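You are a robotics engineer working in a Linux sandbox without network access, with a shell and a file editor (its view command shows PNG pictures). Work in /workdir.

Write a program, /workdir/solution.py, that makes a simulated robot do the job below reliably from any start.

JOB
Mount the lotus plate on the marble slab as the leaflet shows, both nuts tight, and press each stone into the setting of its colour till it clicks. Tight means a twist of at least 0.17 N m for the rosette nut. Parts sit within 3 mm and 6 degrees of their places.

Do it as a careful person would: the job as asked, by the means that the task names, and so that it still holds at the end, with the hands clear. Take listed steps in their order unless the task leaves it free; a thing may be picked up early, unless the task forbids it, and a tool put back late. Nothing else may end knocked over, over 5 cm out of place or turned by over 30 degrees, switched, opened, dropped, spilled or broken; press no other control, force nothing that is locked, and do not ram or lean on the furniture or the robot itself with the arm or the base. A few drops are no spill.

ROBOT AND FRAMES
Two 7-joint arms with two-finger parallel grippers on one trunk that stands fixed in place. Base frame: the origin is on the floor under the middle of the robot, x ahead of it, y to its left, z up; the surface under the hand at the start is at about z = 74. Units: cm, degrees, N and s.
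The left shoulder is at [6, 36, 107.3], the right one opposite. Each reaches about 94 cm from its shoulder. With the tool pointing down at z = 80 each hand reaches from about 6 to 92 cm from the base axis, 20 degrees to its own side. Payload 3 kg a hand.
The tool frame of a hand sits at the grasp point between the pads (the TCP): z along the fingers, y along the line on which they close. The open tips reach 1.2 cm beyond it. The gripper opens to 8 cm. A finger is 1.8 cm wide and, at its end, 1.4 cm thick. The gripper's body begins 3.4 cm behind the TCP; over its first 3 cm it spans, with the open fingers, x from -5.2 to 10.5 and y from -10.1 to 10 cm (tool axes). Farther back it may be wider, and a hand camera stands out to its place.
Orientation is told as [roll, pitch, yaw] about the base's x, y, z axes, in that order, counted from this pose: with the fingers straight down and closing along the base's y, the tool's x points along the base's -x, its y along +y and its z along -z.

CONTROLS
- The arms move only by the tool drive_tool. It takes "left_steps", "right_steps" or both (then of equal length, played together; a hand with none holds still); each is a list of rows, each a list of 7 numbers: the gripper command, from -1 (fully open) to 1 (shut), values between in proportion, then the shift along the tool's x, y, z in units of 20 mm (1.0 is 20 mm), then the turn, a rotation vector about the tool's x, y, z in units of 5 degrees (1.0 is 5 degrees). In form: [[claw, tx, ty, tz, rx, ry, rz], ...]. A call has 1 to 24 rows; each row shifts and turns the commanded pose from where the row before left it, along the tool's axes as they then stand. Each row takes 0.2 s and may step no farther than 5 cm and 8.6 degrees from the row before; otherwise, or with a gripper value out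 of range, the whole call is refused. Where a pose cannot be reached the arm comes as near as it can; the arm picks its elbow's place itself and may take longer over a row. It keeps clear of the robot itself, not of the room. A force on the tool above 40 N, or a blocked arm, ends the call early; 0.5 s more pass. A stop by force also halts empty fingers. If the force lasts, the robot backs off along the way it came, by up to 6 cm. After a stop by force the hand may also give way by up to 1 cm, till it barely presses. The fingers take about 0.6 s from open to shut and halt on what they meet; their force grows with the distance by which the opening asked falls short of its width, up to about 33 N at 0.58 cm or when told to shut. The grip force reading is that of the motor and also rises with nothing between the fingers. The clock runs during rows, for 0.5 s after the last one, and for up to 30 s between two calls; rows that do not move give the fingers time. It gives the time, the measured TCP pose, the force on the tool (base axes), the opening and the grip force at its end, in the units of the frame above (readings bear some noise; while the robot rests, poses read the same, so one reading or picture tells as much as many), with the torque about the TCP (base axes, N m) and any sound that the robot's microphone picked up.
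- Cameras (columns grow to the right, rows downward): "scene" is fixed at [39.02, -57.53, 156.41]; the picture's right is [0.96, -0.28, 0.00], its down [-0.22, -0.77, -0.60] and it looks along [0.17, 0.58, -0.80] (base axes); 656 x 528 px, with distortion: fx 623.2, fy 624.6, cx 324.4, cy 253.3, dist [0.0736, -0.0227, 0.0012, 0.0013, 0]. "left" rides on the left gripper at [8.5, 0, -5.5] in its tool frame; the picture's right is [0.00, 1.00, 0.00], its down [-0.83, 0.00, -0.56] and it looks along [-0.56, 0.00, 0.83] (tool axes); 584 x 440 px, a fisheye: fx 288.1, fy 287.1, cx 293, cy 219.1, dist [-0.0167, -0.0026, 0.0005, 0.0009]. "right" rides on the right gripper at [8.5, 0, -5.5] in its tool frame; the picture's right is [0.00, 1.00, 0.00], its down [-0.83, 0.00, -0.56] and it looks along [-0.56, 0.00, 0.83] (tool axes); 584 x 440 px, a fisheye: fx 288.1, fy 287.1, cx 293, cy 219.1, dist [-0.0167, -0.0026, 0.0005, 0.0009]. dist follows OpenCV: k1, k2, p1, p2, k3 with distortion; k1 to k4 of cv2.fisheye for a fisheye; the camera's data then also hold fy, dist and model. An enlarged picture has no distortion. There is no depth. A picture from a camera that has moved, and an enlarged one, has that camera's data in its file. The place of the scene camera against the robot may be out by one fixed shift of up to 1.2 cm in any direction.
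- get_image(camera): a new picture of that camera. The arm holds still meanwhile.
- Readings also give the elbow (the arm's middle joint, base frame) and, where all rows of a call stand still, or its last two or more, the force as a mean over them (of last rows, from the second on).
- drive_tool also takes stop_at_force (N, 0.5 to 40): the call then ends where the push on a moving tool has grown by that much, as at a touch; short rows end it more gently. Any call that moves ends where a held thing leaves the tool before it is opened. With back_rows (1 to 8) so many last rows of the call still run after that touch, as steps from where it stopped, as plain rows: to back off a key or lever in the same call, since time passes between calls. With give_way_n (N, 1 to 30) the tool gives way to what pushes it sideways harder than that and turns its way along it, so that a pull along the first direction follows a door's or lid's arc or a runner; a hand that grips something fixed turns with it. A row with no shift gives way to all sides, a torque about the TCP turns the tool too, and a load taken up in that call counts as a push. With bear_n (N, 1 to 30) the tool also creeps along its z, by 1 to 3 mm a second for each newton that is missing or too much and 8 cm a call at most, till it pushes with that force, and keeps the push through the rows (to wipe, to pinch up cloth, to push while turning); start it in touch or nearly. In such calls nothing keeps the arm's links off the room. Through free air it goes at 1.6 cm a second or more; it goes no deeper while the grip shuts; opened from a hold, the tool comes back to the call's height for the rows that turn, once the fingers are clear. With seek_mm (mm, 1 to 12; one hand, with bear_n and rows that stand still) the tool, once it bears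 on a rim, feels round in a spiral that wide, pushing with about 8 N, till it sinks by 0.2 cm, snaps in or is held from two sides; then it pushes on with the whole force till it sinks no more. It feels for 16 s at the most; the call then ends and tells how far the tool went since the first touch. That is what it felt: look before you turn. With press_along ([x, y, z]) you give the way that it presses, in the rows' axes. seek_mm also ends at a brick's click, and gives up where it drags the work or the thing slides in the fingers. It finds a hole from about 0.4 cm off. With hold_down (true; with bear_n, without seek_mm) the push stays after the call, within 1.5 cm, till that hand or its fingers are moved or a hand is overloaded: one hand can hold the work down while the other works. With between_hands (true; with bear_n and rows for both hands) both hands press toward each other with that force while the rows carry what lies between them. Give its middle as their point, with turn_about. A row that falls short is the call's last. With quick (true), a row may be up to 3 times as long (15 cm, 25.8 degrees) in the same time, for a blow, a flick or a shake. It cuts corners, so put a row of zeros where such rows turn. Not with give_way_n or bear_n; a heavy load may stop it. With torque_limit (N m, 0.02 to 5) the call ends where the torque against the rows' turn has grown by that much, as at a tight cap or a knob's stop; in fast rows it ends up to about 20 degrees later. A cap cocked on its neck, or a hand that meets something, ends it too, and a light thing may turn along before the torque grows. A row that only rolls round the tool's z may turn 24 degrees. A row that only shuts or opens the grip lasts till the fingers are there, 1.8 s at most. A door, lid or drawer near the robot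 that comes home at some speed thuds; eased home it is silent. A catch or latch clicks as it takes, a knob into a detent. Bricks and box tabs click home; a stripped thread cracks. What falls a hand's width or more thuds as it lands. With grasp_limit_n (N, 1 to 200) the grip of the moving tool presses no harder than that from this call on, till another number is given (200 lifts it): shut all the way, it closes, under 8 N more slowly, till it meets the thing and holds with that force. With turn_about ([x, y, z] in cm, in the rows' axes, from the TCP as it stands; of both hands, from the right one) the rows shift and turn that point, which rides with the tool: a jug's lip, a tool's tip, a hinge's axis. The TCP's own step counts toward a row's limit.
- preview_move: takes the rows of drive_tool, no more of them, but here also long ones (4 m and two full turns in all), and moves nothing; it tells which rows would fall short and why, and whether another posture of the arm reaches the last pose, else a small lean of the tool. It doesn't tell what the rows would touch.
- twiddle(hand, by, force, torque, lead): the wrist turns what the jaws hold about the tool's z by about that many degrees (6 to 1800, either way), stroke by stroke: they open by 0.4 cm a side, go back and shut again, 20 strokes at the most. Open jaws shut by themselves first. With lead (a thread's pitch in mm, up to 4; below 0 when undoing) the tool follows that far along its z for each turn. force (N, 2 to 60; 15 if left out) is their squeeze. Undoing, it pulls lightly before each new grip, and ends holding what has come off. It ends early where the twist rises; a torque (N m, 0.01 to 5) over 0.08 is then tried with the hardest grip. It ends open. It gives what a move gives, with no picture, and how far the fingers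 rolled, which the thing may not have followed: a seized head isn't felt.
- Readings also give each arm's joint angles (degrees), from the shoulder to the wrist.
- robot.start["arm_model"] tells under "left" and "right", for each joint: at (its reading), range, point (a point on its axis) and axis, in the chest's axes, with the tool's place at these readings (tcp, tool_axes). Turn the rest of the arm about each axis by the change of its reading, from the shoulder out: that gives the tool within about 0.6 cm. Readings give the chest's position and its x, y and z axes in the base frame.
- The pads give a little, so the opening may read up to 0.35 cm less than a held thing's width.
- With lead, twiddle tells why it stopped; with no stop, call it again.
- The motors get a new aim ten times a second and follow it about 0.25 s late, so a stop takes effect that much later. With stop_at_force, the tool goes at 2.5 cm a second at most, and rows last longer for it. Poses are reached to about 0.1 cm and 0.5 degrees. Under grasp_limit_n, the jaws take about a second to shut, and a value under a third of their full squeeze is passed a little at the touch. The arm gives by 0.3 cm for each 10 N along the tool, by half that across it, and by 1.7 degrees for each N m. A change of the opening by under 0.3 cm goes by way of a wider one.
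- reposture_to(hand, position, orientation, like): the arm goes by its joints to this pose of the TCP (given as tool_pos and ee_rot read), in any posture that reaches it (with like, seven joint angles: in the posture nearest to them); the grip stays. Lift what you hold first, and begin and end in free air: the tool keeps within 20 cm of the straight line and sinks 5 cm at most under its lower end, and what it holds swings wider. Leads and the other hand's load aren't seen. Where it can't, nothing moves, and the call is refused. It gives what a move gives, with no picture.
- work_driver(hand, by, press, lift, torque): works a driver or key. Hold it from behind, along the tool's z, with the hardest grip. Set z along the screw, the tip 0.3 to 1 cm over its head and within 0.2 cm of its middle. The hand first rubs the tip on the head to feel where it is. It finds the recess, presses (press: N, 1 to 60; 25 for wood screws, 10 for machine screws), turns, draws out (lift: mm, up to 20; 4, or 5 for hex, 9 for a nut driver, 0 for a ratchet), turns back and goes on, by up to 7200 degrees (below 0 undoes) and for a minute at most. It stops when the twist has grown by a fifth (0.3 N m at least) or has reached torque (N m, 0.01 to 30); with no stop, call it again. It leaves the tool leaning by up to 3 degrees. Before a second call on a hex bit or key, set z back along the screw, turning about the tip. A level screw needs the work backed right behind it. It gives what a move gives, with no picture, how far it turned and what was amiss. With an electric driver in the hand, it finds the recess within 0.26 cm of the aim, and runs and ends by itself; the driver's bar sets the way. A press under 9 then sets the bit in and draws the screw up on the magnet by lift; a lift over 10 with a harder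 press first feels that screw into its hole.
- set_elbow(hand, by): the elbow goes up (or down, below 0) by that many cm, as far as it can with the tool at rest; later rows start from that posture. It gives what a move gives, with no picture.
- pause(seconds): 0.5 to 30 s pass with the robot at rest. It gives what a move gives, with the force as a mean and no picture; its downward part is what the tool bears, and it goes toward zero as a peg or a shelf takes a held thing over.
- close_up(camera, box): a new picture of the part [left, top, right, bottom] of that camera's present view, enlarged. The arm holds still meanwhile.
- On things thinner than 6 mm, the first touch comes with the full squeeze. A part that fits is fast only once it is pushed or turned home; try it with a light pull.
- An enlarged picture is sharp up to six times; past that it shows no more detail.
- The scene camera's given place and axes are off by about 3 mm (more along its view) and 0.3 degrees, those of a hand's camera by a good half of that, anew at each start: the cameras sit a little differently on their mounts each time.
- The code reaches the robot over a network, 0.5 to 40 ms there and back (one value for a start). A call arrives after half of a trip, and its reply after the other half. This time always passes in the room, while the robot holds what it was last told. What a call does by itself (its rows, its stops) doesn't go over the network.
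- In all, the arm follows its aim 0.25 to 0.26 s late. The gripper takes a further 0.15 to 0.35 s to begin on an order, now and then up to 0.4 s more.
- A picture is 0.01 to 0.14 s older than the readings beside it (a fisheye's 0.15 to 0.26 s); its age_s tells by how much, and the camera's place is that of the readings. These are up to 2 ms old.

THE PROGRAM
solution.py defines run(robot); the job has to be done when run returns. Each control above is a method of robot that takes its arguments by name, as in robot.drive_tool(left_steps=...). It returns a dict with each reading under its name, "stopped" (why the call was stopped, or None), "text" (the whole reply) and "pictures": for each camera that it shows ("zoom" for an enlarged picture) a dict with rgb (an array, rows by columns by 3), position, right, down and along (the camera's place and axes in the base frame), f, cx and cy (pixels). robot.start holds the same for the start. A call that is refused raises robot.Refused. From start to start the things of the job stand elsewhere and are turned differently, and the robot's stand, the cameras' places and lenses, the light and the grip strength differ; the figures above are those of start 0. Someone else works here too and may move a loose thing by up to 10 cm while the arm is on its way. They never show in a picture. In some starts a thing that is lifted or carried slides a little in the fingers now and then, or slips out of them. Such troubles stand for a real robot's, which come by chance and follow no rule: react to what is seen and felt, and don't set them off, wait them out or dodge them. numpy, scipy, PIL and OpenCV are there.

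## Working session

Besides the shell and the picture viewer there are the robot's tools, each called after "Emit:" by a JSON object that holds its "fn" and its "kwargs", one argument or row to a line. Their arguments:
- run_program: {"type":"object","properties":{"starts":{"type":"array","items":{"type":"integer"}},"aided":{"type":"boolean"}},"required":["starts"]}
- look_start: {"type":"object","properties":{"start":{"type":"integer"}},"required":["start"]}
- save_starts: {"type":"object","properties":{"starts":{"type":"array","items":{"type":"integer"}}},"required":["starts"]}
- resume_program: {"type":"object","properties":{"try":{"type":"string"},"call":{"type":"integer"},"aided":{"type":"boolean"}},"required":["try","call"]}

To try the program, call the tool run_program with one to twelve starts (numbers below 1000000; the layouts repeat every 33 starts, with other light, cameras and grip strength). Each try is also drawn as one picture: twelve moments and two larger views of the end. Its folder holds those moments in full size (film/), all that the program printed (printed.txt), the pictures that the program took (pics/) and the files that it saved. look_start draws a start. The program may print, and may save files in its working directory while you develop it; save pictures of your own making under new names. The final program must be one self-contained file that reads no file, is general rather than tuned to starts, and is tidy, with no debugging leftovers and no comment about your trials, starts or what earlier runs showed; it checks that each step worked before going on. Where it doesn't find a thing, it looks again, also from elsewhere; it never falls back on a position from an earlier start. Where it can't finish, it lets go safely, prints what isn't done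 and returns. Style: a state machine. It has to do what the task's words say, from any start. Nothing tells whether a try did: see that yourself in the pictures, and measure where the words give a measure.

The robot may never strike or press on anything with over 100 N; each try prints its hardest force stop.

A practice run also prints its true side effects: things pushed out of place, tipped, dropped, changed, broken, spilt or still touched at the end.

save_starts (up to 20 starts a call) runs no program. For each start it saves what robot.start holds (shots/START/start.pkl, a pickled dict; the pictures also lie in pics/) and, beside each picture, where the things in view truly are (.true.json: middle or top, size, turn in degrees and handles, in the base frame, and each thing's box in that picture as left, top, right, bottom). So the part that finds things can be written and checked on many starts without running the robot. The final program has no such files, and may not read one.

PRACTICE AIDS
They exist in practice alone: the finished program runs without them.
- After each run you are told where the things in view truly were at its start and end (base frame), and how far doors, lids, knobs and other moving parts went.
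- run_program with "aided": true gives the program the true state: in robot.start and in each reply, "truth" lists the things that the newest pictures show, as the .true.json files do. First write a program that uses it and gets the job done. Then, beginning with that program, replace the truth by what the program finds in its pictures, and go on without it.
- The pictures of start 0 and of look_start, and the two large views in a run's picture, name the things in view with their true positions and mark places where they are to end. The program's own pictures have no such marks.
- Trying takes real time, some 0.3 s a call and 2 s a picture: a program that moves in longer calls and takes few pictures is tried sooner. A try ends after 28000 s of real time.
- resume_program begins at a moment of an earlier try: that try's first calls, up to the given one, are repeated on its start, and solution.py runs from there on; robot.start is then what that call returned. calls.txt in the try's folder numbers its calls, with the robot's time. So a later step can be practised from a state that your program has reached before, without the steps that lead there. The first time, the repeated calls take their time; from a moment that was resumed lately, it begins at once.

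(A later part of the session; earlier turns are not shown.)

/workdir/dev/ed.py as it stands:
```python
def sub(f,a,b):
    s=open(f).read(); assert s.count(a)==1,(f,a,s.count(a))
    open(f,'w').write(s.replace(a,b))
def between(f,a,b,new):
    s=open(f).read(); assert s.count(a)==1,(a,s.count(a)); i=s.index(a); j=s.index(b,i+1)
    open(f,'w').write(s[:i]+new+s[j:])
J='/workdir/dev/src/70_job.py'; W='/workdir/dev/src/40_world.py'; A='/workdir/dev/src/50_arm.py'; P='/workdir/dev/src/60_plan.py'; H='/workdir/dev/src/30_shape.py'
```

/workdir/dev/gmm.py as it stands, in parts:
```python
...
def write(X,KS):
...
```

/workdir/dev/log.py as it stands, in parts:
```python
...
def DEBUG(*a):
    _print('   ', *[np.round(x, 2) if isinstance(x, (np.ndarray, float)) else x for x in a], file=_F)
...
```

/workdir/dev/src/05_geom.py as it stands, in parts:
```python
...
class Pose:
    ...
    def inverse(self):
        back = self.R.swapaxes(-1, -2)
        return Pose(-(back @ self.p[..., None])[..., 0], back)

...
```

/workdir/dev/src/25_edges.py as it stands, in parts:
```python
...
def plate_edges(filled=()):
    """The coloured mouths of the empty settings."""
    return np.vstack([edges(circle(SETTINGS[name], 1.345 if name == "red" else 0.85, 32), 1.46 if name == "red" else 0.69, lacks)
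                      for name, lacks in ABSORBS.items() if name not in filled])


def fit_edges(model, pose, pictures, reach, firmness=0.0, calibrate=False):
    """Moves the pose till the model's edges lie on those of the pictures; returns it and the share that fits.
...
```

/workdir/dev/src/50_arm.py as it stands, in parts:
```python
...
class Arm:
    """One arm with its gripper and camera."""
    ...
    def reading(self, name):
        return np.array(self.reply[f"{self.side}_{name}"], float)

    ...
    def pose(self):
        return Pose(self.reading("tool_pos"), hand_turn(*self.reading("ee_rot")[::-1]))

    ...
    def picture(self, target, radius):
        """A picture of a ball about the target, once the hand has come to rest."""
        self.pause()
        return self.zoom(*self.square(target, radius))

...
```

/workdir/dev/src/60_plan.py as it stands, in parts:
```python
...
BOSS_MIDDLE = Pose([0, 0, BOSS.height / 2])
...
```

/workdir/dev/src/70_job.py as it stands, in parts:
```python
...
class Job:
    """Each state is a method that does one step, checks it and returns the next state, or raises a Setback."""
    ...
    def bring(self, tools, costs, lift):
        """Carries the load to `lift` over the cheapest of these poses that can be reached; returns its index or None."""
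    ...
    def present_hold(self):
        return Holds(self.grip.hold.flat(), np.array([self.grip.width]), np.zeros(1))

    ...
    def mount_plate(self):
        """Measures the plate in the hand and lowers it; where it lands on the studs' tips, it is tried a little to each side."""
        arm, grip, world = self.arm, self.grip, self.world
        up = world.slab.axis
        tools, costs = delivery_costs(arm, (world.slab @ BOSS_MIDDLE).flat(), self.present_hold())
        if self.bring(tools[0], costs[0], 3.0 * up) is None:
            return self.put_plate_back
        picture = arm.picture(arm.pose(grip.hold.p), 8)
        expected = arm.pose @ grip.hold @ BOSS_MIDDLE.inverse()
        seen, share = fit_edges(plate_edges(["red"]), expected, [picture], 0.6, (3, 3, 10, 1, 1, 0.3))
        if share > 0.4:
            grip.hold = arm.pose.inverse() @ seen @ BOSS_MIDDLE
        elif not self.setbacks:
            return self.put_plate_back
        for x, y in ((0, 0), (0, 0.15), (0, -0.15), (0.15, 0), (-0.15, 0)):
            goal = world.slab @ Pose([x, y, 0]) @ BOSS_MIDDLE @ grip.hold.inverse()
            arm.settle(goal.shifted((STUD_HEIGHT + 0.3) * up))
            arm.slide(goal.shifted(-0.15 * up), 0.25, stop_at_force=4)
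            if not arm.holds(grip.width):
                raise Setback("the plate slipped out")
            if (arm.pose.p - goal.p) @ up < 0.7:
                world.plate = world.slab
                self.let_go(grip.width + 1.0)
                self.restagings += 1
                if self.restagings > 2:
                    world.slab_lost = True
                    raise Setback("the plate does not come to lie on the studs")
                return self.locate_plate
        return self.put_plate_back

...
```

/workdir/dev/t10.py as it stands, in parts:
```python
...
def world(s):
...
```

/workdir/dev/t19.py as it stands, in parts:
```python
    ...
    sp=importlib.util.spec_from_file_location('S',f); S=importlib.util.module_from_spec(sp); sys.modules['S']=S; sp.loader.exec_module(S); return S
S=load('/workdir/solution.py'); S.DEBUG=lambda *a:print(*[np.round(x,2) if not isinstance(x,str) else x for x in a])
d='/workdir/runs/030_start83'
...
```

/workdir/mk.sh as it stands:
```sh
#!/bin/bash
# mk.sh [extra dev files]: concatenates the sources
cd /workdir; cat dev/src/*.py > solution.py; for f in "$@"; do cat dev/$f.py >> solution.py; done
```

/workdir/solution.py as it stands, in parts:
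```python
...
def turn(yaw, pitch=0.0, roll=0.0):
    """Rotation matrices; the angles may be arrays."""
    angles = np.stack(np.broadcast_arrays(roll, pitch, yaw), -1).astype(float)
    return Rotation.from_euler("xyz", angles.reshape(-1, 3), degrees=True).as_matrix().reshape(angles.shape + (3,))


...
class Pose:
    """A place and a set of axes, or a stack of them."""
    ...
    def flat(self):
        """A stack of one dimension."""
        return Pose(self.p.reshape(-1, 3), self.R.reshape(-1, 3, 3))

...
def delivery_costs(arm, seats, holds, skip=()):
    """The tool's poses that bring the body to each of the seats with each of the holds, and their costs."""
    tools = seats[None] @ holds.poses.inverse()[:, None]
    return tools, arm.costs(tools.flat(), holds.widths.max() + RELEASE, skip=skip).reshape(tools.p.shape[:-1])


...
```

View /workdir/view/a.png

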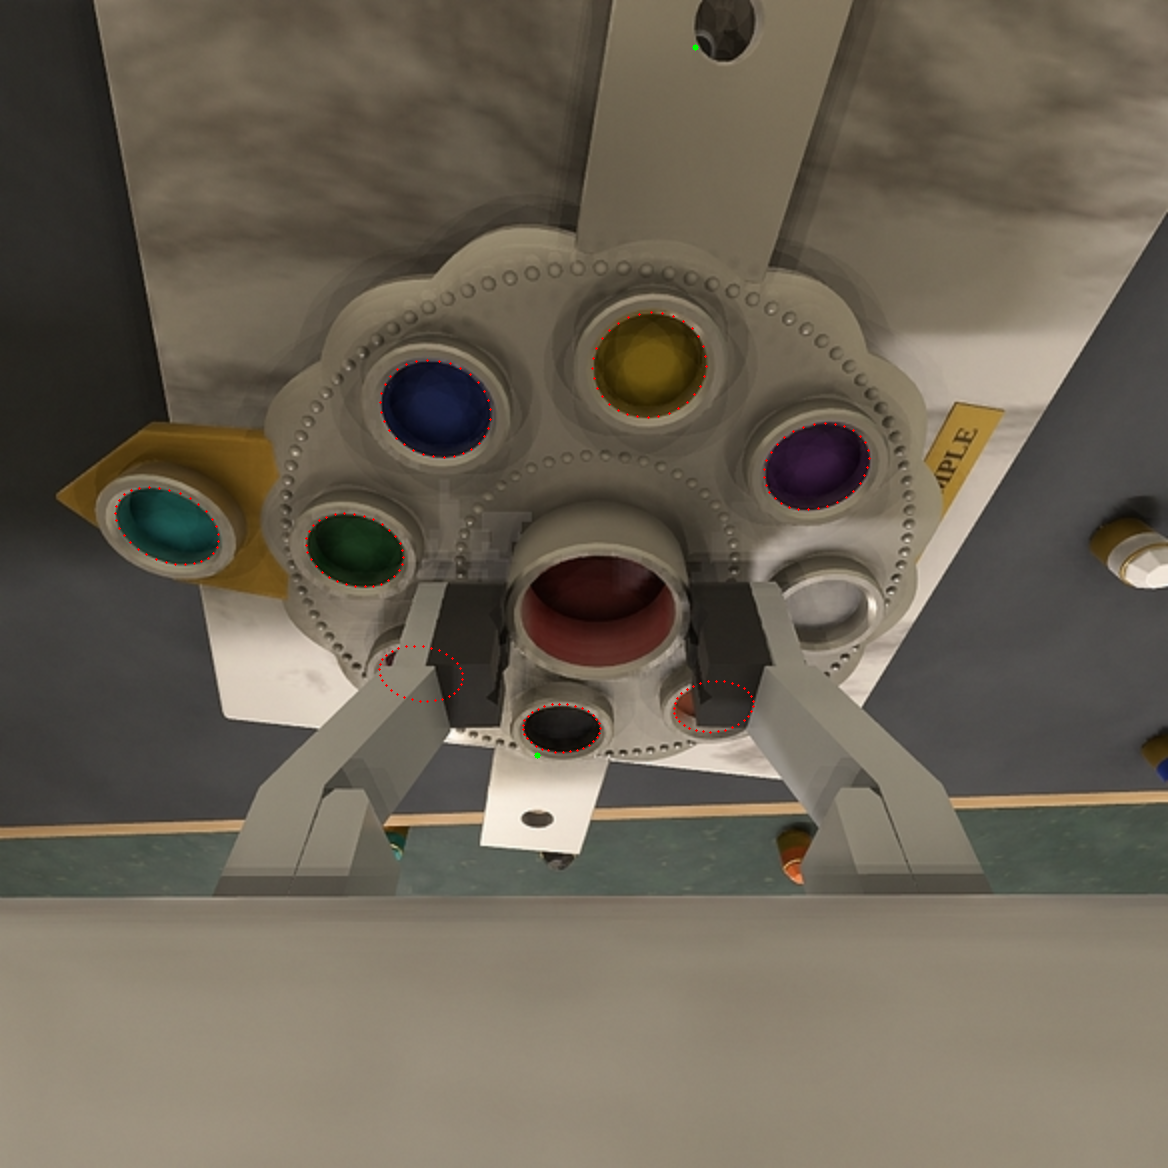

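```bash
cd /workdir; cat > dev/exp_mount.py <<'E'

_init = Job.__init__; _mp = Job.mount_plate; _play = Arm.play; _on = [None]
def __init__(self, robot):
    _init(self, robot); self.todo = ['plate']
Job.__init__ = __init__
def mount_plate(self):
    _on[0] = self
    try: return _mp(self)
    finally: _on[0] = None
Job.mount_plate = mount_plate
def play(self, rows, **o):
    r = _play(self, rows, **o); j = _on[0]
    if j and j.grip:
        off = j.world.slab.inverse() @ self.pose @ j.grip.hold @ BOSS_MIDDLE.inverse()
        DEBUG('mv', len(rows), off.p, Rotation.from_matrix(off.R).as_rotvec(degrees=True), self.reading('ft_force'), self.reading('moment'), self.gap, bool(r))
        if r and o.get('stop_at_force') == 4:
            pic = self.picture(self.pose(j.grip.hold.p), 10)
            seen, sh = fit_edges(plate_edges(['red']), j.world.slab @ off, [pic], 0.8, (3, 3, 10, .1, .1, 0.3)); off = j.world.slab.inverse() @ seen
            DEBUG('  seen', off.p, Rotation.from_matrix(off.R).as_rotvec(degrees=True), sh, [(t['name'], t['centre'], t['yaw'], t['tilt']) for t in _S['truth'] if 'lotus' in t['name'] or 'slab' in t['name']])
    return r
Arm.play = play
def _verdict(job): pass
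E
./mk.sh log exp_mount
```

```text
(no output)
```

Emit:
{"fn": "run_program", "kwargs": {
  "starts": [339],
  "aided": true
}}

```text
start 339: the program ran to its end; ended at 143 s after 134 calls; force stops 0; side effects: none; picture: runs/037_start339/film.png
truly, at the start (base frame, cm): marble slab middle [70.3, -6.3, 77.0], turned -13.0 degrees; lotus plate middle [70.5, 17.8, 76.0], turned 0.0 degrees; rosette nut middle [56.5, 23.3, 76.1], turned 68.0 degrees; rosette nut middle [45.8, 8.4, 74.9], turned -41.0 degrees; white stone middle [65.8, -22.1, 76.0], turned 166.0 degrees; purple stone middle [77.1, -24.4, 76.0], turned 85.0 degrees; orange stone middle [46.8, -14.7, 74.8], turned 2.0 degrees; teal stone middle [49.2, 4.2, 74.8], turned 20.0 degrees; pink stone middle [76.3, -32.2, 76.0], turned -68.0 degrees; green stone middle [46.3, -19.2, 74.8], turned -65.0 degrees; black stone middle [48.6, -3.6, 74.8], turned 112.0 degrees; red stone middle [65.9, -27.2, 76.5], turned 67.0 degrees; blue stone middle [55.2, -27.7, 76.0], turned 168.0 degrees; yellow stone middle [45.9, -17.6, 74.8], turned -178.0 degrees; grey work board middle [67.0, -5.0, 74.6], turned -90.0 degrees; blue work t-shirt middle [64.9, 39.1, 79.0]
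truly, at the end (base frame, cm): marble slab middle [70.3, -6.3, 77.0], turned -13.0 degrees; lotus plate middle [70.8, -4.5, 78.2], turned -14.0 degrees; rosette nut middle [56.5, 23.3, 76.1], turned 68.0 degrees; rosette nut middle [45.8, 8.4, 74.9], turned -41.0 degrees; white stone middle [65.8, -22.1, 76.0], turned 166.0 degrees; purple stone middle [77.1, -24.4, 76.0], turned 85.0 degrees; orange stone middle [46.8, -14.7, 74.8], turned 2.0 degrees; teal stone middle [49.2, 4.2, 74.8], turned 20.0 degrees; pink stone middle [76.3, -32.2, 76.0], turned -68.0 degrees; green stone middle [46.3, -19.2, 74.8], turned -65.0 degrees; black stone middle [48.6, -3.6, 74.8], turned 112.0 degrees; red stone middle [65.9, -27.2, 76.5], turned 67.0 degrees; blue stone middle [55.2, -27.7, 76.0], turned 168.0 degrees; yellow stone middle [45.9, -17.6, 74.8], turned -178.0 degrees; blue work t-shirt middle [64.9, 39.1, 79.0]; folded blue t-shirt middle [69.6, -53.6, 76.9], turned -89.0 degrees
cpu 17; The plate is mounted, both nuts are tight and all stones are set.
```

```bash
cd /workdir; ./mk.sh; grep -v "^    pic" runs/037_start339/log.txt | cut -c1-220 | head -70
```

```text
> survey ['plate'] l t=0 cpu=0
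> measure_slab ['plate'] r t=32 cpu=8
    parts [('nut', 46.0, 9.0, 151, 2.8), ('teal', 49.0, 4.0, 1, 2.0), ('black', 49.0, -4.0, 3, 1.5), ('nut', 57.0, 23.0, 169, 2.8), ('black', 57.0, 25.0, 4, 0.9), ('black', 81.0, 16.0, 2, 0.6), ('black', 76.0, 28.0, 18, 
    slab [70.32 -6.25 77.4 ] -13.39 0.0 [array([-0.1 , -0.06, -0.1 ,  0.15,  0.05,  0.1 ]), array([ 0.02, -0.04, -0.04, -0.06,  0.11, -0.06])]
> locate_plate ['plate'] l t=92 cpu=16
    plan None mount_plate left 3.3 [-170.    6.    0.] [-0.    0.    1.54] 1.1 None
> pick ['plate'] l t=105 cpu=17
> mount_plate ['plate'] l t=116 cpu=17
    mv 8 [-0.02  0.04  3.06] [ 0.02 -0.1   0.09] [ 0.   0.4 -3.4] [-0.02  0.04 -0.04] 3.2 False
    mv 3 [0.1 0.  1.8] [-0.02 -0.   -0.21] [ 0.1 -0.5 -2.1] [ 0.01 -0.05  0.01] 3.2 False
    mv 1 [ 0.02 -0.09  1.81] [-0.02 -0.   -0.21] [-0.1 -0.3 -4.3] [-0.03  0.02  0.02] 3.2 False
    mv 1 [0.03 0.06 1.72] [-0.14  0.08  0.28] [-0.1 -0.3 -3.4] [-0.01 -0.01 -0.02] 3.2 False
    mv 1 [-0.04 -0.02  1.82] [ 0.21 -0.16 -0.09] [-0.3 -0.6 -2.5] [0.01 0.   0.01] 3.2 False
    mv 1 [-0.03 -0.01  1.82] [ 0.11 -0.18 -0.  ] [ 0.3  0.1 -3.7] [ 0.02 -0.01 -0.01] 3.2 False
    stopped stopped in row 8 (left hand): the force on the tool changed by as much as was asked; the commanded pose now li
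    mv 8 [0.06 0.02 0.02] [-0.15  0.18 -0.02] [ 0.2 -0.7 -2.5] [0.02 0.03 0.02] 3.2 True
      seen [0.07 0.02 0.04] [-0.07  0.26 -0.26] 0.81 [('marble slab', [70.3, -6.3, 77.0], -13.0, 0), ('lotus plate', [70.8, -4.5, 78.2], -14.0, 0)]
    mv 2 [0.07 0.01 0.04] [-0.25  0.16 -0.03] [0.1 0.1 0.2] [ 0.    0.01 -0.01] 4.3 False
> locate_plate ['plate'] l t=130 cpu=17
> finish [] l t=136 cpu=17
The plate is mounted, both nuts are tight and all stones are set.
> finish [] l t=143 cpu=17
```

```bash
cd /workdir/dev; python3 - <<'E'
from ed import *
between(J,'    def mount_plate(self):','            goal = world.slab @ Pose([x, y, 0])','''    def measure_held_plate(self):
        """Measures how the plate sits between the fingers; tells whether it was seen there."""
        arm, grip = self.arm, self.grip
        picture = arm.picture(arm.pose(grip.hold.p), 8)
        expected = arm.pose @ grip.hold @ BOSS_MIDDLE.inverse()
        seen, share = fit_edges(plate_edges(["red"]), expected, [picture], 0.6, (3, 3, 10, 0.5, 0.5, 0.3))
        if share > 0.4:
            grip.hold = arm.pose.inverse() @ seen @ BOSS_MIDDLE
        return share > 0.4

    def mount_plate(self):
        """Lowers the plate over the studs; where it lands on their tips, it is tried again, also a little to each side."""
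        arm, grip, world = self.arm, self.grip, self.world
        up = world.slab.axis
        tools, costs = delivery_costs(arm, (world.slab @ BOSS_MIDDLE).flat(), self.present_hold())
        if self.bring(tools[0], costs[0], 3.0 * up) is None:
            return self.put_plate_back
        for x, y in ((0, 0), (0, 0), (0, 0.15), (0, -0.15), (0.15, 0), (-0.15, 0)):
            if not self.measure_held_plate() and not self.setbacks:
                break
''')
E
cd ..; sed -n '/def mount_plate/,/def put_plate_back/p' dev/src/70_job.py; ./mk.sh log exp_mount; python3 - <<'E'
s=open('/workdir/solution.py').read()
a='goal = world.slab @ Pose([x, y, 0]) @ BOSS_MIDDLE'
assert s.count(a)==1
s=s.replace(a,'goal = world.slab @ (_MISS.pop() if _MISS else Pose([x, y, 0])) @ BOSS_MIDDLE')
s+='\n_MISS = [Pose([0, 0.2, 0], turn(np.random.default_rng().choice([-1.3, 1.3])))]\n'
open('/workdir/solution.py','w').write(s)
E
```

```text
    def mount_plate(self):
        """Lowers the plate over the studs; where it lands on their tips, it is tried again, also a little to each side."""
        arm, grip, world = self.arm, self.grip, self.world
        up = world.slab.axis
        tools, costs = delivery_costs(arm, (world.slab @ BOSS_MIDDLE).flat(), self.present_hold())
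        if self.bring(tools[0], costs[0], 3.0 * up) is None:
            return self.put_plate_back
        for x, y in ((0, 0), (0, 0), (0, 0.15), (0, -0.15), (0.15, 0), (-0.15, 0)):
            if not self.measure_held_plate() and not self.setbacks:
                break
            goal = world.slab @ Pose([x, y, 0]) @ BOSS_MIDDLE @ grip.hold.inverse()
            arm.settle(goal.shifted((STUD_HEIGHT + 0.3) * up))
            arm.slide(goal.shifted(-0.15 * up), 0.25, stop_at_force=4)
            if not arm.holds(grip.width):
                raise Setback("the plate slipped out")
            if (arm.pose.p - goal.p) @ up < 0.7:
                world.plate = world.slab
                self.let_go(grip.width + 1.0)
                self.restagings += 1
                if self.restagings > 2:
                    world.slab_lost = True
                    raise Setback("the plate does not come to lie on the studs")
                return self.locate_plate
        return self.put_plate_back

    def put_plate_back(self):
```

Emit:
{"fn": "run_program", "kwargs": {
  "starts": [339,331,337,343],
  "aided": true
}}

```text
start 339: the program ran to its end; ended at 151 s after 145 calls; force stops 0; side effects: none; picture: runs/038_start339/film.png
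truly, at the start (base frame, cm): marble slab middle [70.3, -6.3, 77.0], turned -13.0 degrees; lotus plate middle [70.5, 17.8, 76.0], turned 0.0 degrees; rosette nut middle [56.5, 23.3, 76.1], turned 68.0 degrees; rosette nut middle [45.8, 8.4, 74.9], turned -41.0 degrees; white stone middle [65.8, -22.1, 76.0], turned 166.0 degrees; purple stone middle [77.1, -24.4, 76.0], turned 85.0 degrees; orange stone middle [46.8, -14.7, 74.8], turned 2.0 degrees; teal stone middle [49.2, 4.2, 74.8], turned 20.0 degrees; pink stone middle [76.3, -32.2, 76.0], turned -68.0 degrees; green stone middle [46.3, -19.2, 74.8], turned -65.0 degrees; black stone middle [48.6, -3.6, 74.8], turned 112.0 degrees; red stone middle [65.9, -27.2, 76.5], turned 67.0 degrees; blue stone middle [55.2, -27.7, 76.0], turned 168.0 degrees; yellow stone middle [45.9, -17.6, 74.8], turned -178.0 degrees; grey work board middle [67.0, -5.0, 74.6], turned -90.0 degrees; blue work t-shirt middle [64.9, 39.1, 79.0]
truly, at the end (base frame, cm): marble slab middle [70.3, -6.3, 77.0], turned -13.0 degrees; lotus plate middle [70.9, -4.5, 78.2], turned -13.0 degrees; rosette nut middle [56.5, 23.3, 76.1], turned 68.0 degrees; rosette nut middle [45.8, 8.4, 74.9], turned -41.0 degrees; white stone middle [65.8, -22.1, 76.0], turned 166.0 degrees; purple stone middle [77.1, -24.4, 76.0], turned 85.0 degrees; orange stone middle [46.8, -14.7, 74.8], turned 2.0 degrees; teal stone middle [49.2, 4.2, 74.8], turned 20.0 degrees; pink stone middle [76.3, -32.2, 76.0], turned -68.0 degrees; green stone middle [46.3, -19.2, 74.8], turned -65.0 degrees; black stone middle [48.6, -3.6, 74.8], turned 112.0 degrees; red stone middle [65.9, -27.2, 76.5], turned 67.0 degrees; blue stone middle [55.2, -27.7, 76.0],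 turned 168.0 degrees; yellow stone middle [45.9, -17.6, 74.8], turned -178.0 degrees; blue work t-shirt middle [64.9, 39.1, 79.0]
cpu 16; The plate is mounted, both nuts are tight and all stones are set.

start 331: the program ran to its end; ended at 158 s after 163 calls; force stops 0; side effects: none; picture: runs/038_start331/film.png
truly, at the start (base frame, cm): marble slab middle [54.7, -1.0, 77.0], turned -94.0 degrees; lotus plate middle [70.5, 22.8, 76.0], turned 0.0 degrees; rosette nut middle [49.3, 17.0, 74.9], turned -122.0 degrees; rosette nut middle [72.6, -12.4, 76.1], turned 42.0 degrees; white stone middle [54.9, -26.6, 76.0], turned -70.0 degrees; purple stone middle [75.7, -6.0, 76.0], turned -52.0 degrees; orange stone middle [82.4, -20.2, 76.0], turned 156.0 degrees; teal stone middle [45.0, -17.1, 74.8], turned -122.0 degrees; pink stone middle [69.9, -3.6, 76.0], turned -134.0 degrees; green stone middle [76.7, -27.3, 76.0], turned -142.0 degrees; black stone middle [73.5, 7.3, 76.0], turned -76.0 degrees; red stone middle [59.0, -27.3, 76.5], turned -46.0 degrees; blue stone middle [77.3, -23.6, 76.0], turned -167.0 degrees; yellow stone middle [69.6, -7.5, 76.0], turned 146.0 degrees; grey work board middle [67.0, 0.0, 74.6], turned -90.0 degrees; folded blue t-shirt middle [69.6, -48.6, 76.9], turned -89.0 degrees
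truly, at the end (base frame, cm): marble slab middle [54.7, -1.0, 77.0], turned -94.0 degrees; lotus plate middle [56.4, -1.2, 78.2], turned -95.0 degrees; rosette nut middle [49.3, 17.0, 74.9], turned -122.0 degrees; rosette nut middle [72.6, -12.4, 76.1], turned 42.0 degrees; white stone middle [54.9, -26.6, 76.0], turned -70.0 degrees; purple stone middle [75.7, -6.0, 76.0], turned -52.0 degrees; orange stone middle [82.4, -20.2, 76.0], turned 156.0 degrees; teal stone middle [45.0, -17.1, 74.8], turned -122.0 degrees; pink stone middle [69.9, -3.6, 76.0], turned -134.0 degrees; green stone middle [76.7, -27.3, 76.0], turned -142.0 degrees; black stone middle [73.5, 7.3, 76.0], turned -76.0 degrees; red stone middle [59.0, -27.3, 76.5], turned -46.0 degrees; blue stone middle [77.3, -23.6, 76.0], turned -167.0 degrees; yellow stone middle [69.6, -7.5, 76.0], turned 146.0 degrees; blue work t-shirt middle [64.9, 44.1, 79.0]; folded blue t-shirt middle [69.6, -48.6, 76.9], turned -89.0 degrees
cpu 18; The plate is mounted, both nuts are tight and all stones are set.

start 337: the program ran to its end; ended at 138 s after 141 calls; force stops 0; side effects: none; picture: runs/038_start337/film.png
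truly, at the start (base frame, cm): marble slab middle [56.7, -8.4, 77.0], turned 0.0 degrees; lotus plate middle [70.5, 12.8, 76.0], turned 0.0 degrees; rosette nut middle [77.3, 0.4, 76.1], turned -29.0 degrees; rosette nut middle [53.9, 18.7, 76.1], turned -55.0 degrees; white stone middle [84.9, -18.1, 74.8], turned -92.0 degrees; purple stone middle [67.8, -33.3, 76.0], turned 128.0 degrees; orange stone middle [74.1, -38.8, 76.0], turned -143.0 degrees; teal stone middle [54.7, 5.0, 76.0], turned 102.0 degrees; pink stone middle [80.1, -18.0, 76.0], turned 92.0 degrees; green stone middle [52.6, -35.2, 76.0], turned -169.0 degrees; black stone middle [47.6, -33.8, 74.8], turned 101.0 degrees; red stone middle [57.9, -25.5, 76.5], turned 151.0 degrees; blue stone middle [81.8, -31.5, 76.0], turned -105.0 degrees; yellow stone middle [65.3, -26.6, 76.0], turned 91.0 degrees; blue work t-shirt middle [64.9, 34.0, 79.0]; folded blue t-shirt middle [69.5, -58.6, 76.9], turned -90.0 degrees
truly, at the end (base frame, cm): marble slab middle [56.7, -8.4, 77.0], turned 0.0 degrees; lotus plate middle [56.8, -6.5, 78.2], turned 0.0 degrees; rosette nut middle [77.3, 0.4, 76.1], turned -29.0 degrees; rosette nut middle [53.9, 18.7, 76.1], turned -55.0 degrees; white stone middle [84.9, -18.1, 74.8], turned -92.0 degrees; purple stone middle [67.8, -33.3, 76.0], turned 128.0 degrees; orange stone middle [74.1, -38.8, 76.0], turned -143.0 degrees; teal stone middle [54.7, 5.0, 76.0], turned 102.0 degrees; pink stone middle [80.1, -18.0, 76.0], turned 92.0 degrees; green stone middle [52.6, -35.2, 76.0], turned -169.0 degrees; black stone middle [47.6, -33.8, 74.8], turned 101.0 degrees; red stone middle [57.9, -25.5, 76.5], turned 151.0 degrees; blue stone middle [81.8,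 -31.5, 76.0], turned -105.0 degrees; yellow stone middle [65.3, -26.6, 76.0], turned 91.0 degrees; blue work t-shirt middle [64.9, 34.0, 79.0]
cpu 18; The plate is mounted, both nuts are tight and all stones are set.

start 343: the program ran to its end; ended at 151 s after 139 calls; force stops 0; side effects: none; picture: runs/038_start343/film.png
truly, at the start (base frame, cm): marble slab middle [64.8, 0.3, 77.0], turned -90.0 degrees; lotus plate middle [70.5, 22.8, 76.0], turned 0.0 degrees; rosette nut middle [46.1, -8.1, 74.9], turned 128.0 degrees; rosette nut middle [48.4, 27.2, 74.9], turned 50.0 degrees; white stone middle [45.5, -2.4, 74.8], turned 55.0 degrees; purple stone middle [81.5, -3.9, 76.0], turned -80.0 degrees; orange stone middle [72.4, -28.1, 76.0], turned 71.0 degrees; teal stone middle [69.2, -23.8, 76.0], turned 78.0 degrees; pink stone middle [52.4, -0.6, 76.0], turned 165.0 degrees; green stone middle [75.4, -13.4, 76.0], turned 3.0 degrees; black stone middle [55.2, -22.6, 76.0], turned 21.0 degrees; red stone middle [76.0, -22.5, 76.5], turned -60.0 degrees; blue stone middle [54.0, -14.8, 76.0], turned 173.0 degrees; yellow stone middle [80.8, -21.9, 76.0], turned -146.0 degrees; folded blue t-shirt middle [69.6, -48.6, 76.9], turned -89.0 degrees; folded blue t-shirt middle [70.9, -48.3, 74.9], turned -91.0 degrees
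truly, at the end (base frame, cm): marble slab middle [64.8, 0.3, 77.0], turned -90.0 degrees; lotus plate middle [66.6, 0.3, 78.2], turned -90.0 degrees; rosette nut middle [46.1, -8.1, 74.9], turned 128.0 degrees; rosette nut middle [48.4, 27.2, 74.9], turned 50.0 degrees; white stone middle [45.5, -2.4, 74.8], turned 55.0 degrees; purple stone middle [81.5, -3.9, 76.0], turned -80.0 degrees; orange stone middle [72.4, -28.1, 76.0], turned 71.0 degrees; teal stone middle [69.2, -23.8, 76.0], turned 78.0 degrees; pink stone middle [52.4, -0.6, 76.0], turned 165.0 degrees; green stone middle [75.4, -13.4, 76.0], turned 3.0 degrees; black stone middle [55.2, -22.6, 76.0], turned 21.0 degrees; red stone middle [76.0, -22.5, 76.5], turned -60.0 degrees; blue stone middle [54.0, -14.8, 76.0], turned 173.0 degrees; yellow stone middle [80.8, -21.9, 76.0], turned -146.0 degrees; blue work t-shirt middle [64.9, 44.1, 79.0]; folded blue t-shirt middle [69.6, -48.6, 76.9], turned -89.0 degrees
cpu 18; The plate is mounted, both nuts are tight and all stones are set.
```

```bash
cd /workdir; ./mk.sh; for s in 339 331 337 343; do echo == $s; sed -n '/> mount_plate/,$p' runs/038_start$s/log.txt | grep -v "^    pic\|mv 1 \|stopped" | cut -c1-150 | head -24; done
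```

```text
== 339
> mount_plate ['plate'] l t=117 cpu=16
    mv 8 [-0.08 -0.04  3.03] [-0.13  0.18  0.1 ] [ 0.6  0.7 -2.4] [ 0.01 -0.01  0.02] 3.23 False
    mv 3 [0.09 0.24 1.86] [ 0.25 -0.21  1.02] [-0.1  0.3 -2.7] [-0.02  0.   -0.02] 3.23 False
    mv 8 [-0.02  0.16  0.84] [-0.12  0.13  1.39] [-0.3  0.1 -2.7] [-0.03  0.    0.  ] 3.22 True
      seen [0.08 0.16 0.88] [-0.37 -3.84  0.49] 0.79 [('marble slab', [70.3, -6.3, 77.0], -13.0, 0), ('lotus plate', [70.8, -4.4, 79.0], -13.0, 5)]
    mv 2 [-0.09 -0.1   1.58] [-0.05  0.33  0.15] [-5.9 -0.4 -5. ] [-0.07  0.13  0.13] 3.18 False
    mv 8 [0.28 0.09 0.61] [-0.05 -0.18  0.04] [-2.5 -1.1 -3.4] [-0.06  0.06  0.15] 3.21 True
      seen [0.12 0.08 0.52] [ 0.16  0.61 -0.13] 0.8 [('marble slab', [70.3, -6.3, 77.0], -13.0, 0), ('lotus plate', [70.9, -4.5, 78.7], -13.0, 0)]
    mv 2 [0.32 0.09 0.63] [-0.12 -0.8  -0.07] [0.9 0.3 0.2] [-0.02  0.03  0.01] 4.42 False
> locate_plate ['plate'] l t=138 cpu=16
> finish [] l t=144 cpu=16
The plate is mounted, both nuts are tight and all stones are set.
> finish [] l t=151 cpu=16
== 331
> mount_plate ['plate'] l t=112 cpu=17
    mv 16 [ 0.1  -0.06  2.82] [-0.06  0.21  0.11] [ 1.1  0.2 -3.9] [0.03 0.   0.01] 3.23 False
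    mv 3 [0.   0.28 1.8 ] [ 0.25 -0.29  1.12] [ 0.2 -0.1 -2.9] [ 0.01  0.03 -0.01] 3.23 False
    mv 9 [0.03 0.18 1.52] [-0.08  0.17  1.22] [ 0.2 -0.6 -2.9] [-0.01  0.   -0.01] 3.22 True
      seen [0.04 0.21 1.51] [-0.27  0.22  1.04] 0.72 [('marble slab', [54.7, -1.0, 77.0], -94.0, 0), ('lotus plate', [56.8, -1.2, 79.7], -94.0, 1)]
    mv 8 [-0.08  0.07  0.84] [-0.31 -0.14  0.12] [-0.6 -0.4 -2.5] [ 0.02 -0.01  0.04] 3.22 True
      seen [-0.12 -0.05  0.88] [-2.72  0.67  0.11] 0.74 [('marble slab', [54.7, -1.0, 77.0], -94.0, 0), ('lotus plate', [56.6, -1.0, 79.0], -95.0, 2)]
    mv 2 [-0.09  0.08  1.9 ] [ 0.18  0.29 -0.22] [ 0.   0.1 -2. ] [-0.03  0.02  0.01] 3.22 False
    mv 8 [-0.08  0.15  1.53] [0.07 0.21 0.28] [ 0.   0.3 -3.1] [-0.07  0.01  0.  ] 3.22 True
      seen [-0.1   0.19  1.51] [-0.64  0.12  0.21] 0.7 [('marble slab', [54.7, -1.0, 77.0], -94.0, 0), ('lotus plate', [56.7, -1.1, 79.7], -94.0, 0)]
    mv 8 [ 0.11 -0.1  -0.04] [-0.   -0.24  0.05] [ 0.8 -0.3 -1.1] [-0.08  0.06  0.  ] 3.22 False
    mv 2 [ 0.11 -0.08 -0.12] [-0.   -0.24  0.05] [0.3 0.7 0.3] [-0.02 -0.03 -0.01] 4.31 False
> locate_plate ['plate'] l t=146 cpu=17
> finish [] l t=152 cpu=18
The plate is mounted, both nuts are tight and all stones are set.
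> finish [] l t=158 cpu=18
== 337
> mount_plate ['plate'] l t=105 cpu=18
    mv 8 [ 0.03 -0.13  3.16] [-0.16 -0.23 -0.22] [ 0.9 -0.2 -3.1] [-0.04  0.02 -0.02] 3.25 False
    mv 3 [-0.02  0.21  1.89] [ 0.03 -0.03  1.13] [ 0.2  0.3 -2.6] [ 0.    0.01 -0.05] 3.25 False
    mv 8 [-0.02  0.19  0.83] [-0.19  0.03  1.33] [-0.5 -0.6 -2.1] [-0.01 -0.01  0.01] 3.25 True
      seen [0.03 0.16 0.83] [-0.15 -4.21  0.74] 0.77 [('marble slab', [56.7, -8.4, 77.0], 0.0, 0), ('lotus plate', [56.7, -6.4, 79.0], 1.0, 5)]
    mv 3 [-0.09 -0.04  1.71] [0.23 0.26 0.19] [-1.5 -1.2 -2.8] [-0.06  0.05  0.1 ] 3.22 False
    mv 8 [0.24 0.06 0.46] [ 0.06 -0.48 -0.19] [-1.3 -2.6 -3.3] [-0.05  0.    0.15] 3.21 True
      seen [0.09 0.04 0.45] [-0.3   2.77 -0.01] 0.77 [('marble slab', [56.7, -8.4, 77.0], 0.0, 0), ('lotus plate', [56.8, -6.5, 78.6], 0.0, 2)]
    mv 2 [0.25 0.06 0.47] [ 0.16 -0.46 -0.2 ] [-0.3  0.1  0.4] [ 0.01 -0.02  0.03] 4.32 False
> locate_plate ['plate'] l t=126 cpu=18
> finish [] l t=133 cpu=18
The plate is mounted, both nuts are tight and all stones are set.
> finish [] l t=138 cpu=18
== 343
> mount_plate ['plate'] l t=116 cpu=18
    mv 16 [ 0.02 -0.04  2.97] [ 0.21  0.06 -0.25] [-1.1 -0.5 -2. ] [0.01 0.01 0.02] 3.2 False
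    mv 3 [-0.08  0.14  1.71] [-0.09  0.1  -1.12] [ 0.  -0.5 -2.9] [0.01 0.   0.  ] 3.2 False
    mv 8 [-0.02  0.28  1.18] [-0.19  0.12 -0.62] [ 1.4  0.  -3.1] [0.01 0.   0.08] 3.2 True
      seen [-0.08  0.16  1.19] [-6.91  2.65 -1.53] 0.75 [('marble slab', [64.8, 0.3, 77.0], -90.0, 0), ('lotus plate', [66.8, 0.3, 79.2], -92.0, 6)]
    mv 2 [ 0.11 -0.1   1.74] [-0.42 -0.14 -0.74] [ 0.3  0.6 -3.8] [-0.01 -0.03  0.01] 3.2 False
    mv 8 [ 0.04  0.05 -0.02] [ 0.19 -0.13  0.17] [-0.1 -2.2  0.8] [ 0.14 -0.05 -0.01] 3.2 False
    mv 2 [ 0.    0.03 -0.1 ] [-0.29  0.04  0.19] [ 0.  -0.7  0.3] [ 0.02 -0.01  0.03] 4.42 False
> locate_plate ['plate'] l t=138 cpu=18
> finish [] l t=146 cpu=18
The plate is mounted, both nuts are tight and all stones are set.
> finish [] l t=151 cpu=18
```

```bash
cd /workdir; ./mk.sh; grep -c "DEBUG\|_MISS\|truth" solution.py; python3 -c "import ast;ast.parse(open('solution.py').read())"; diff solution.py dev/final_036.py.txt | wc -l; md5sum solution.py
```

```text
0
28
ba8be61e389029cda87986b8ef1c1ce8  solution.py
```

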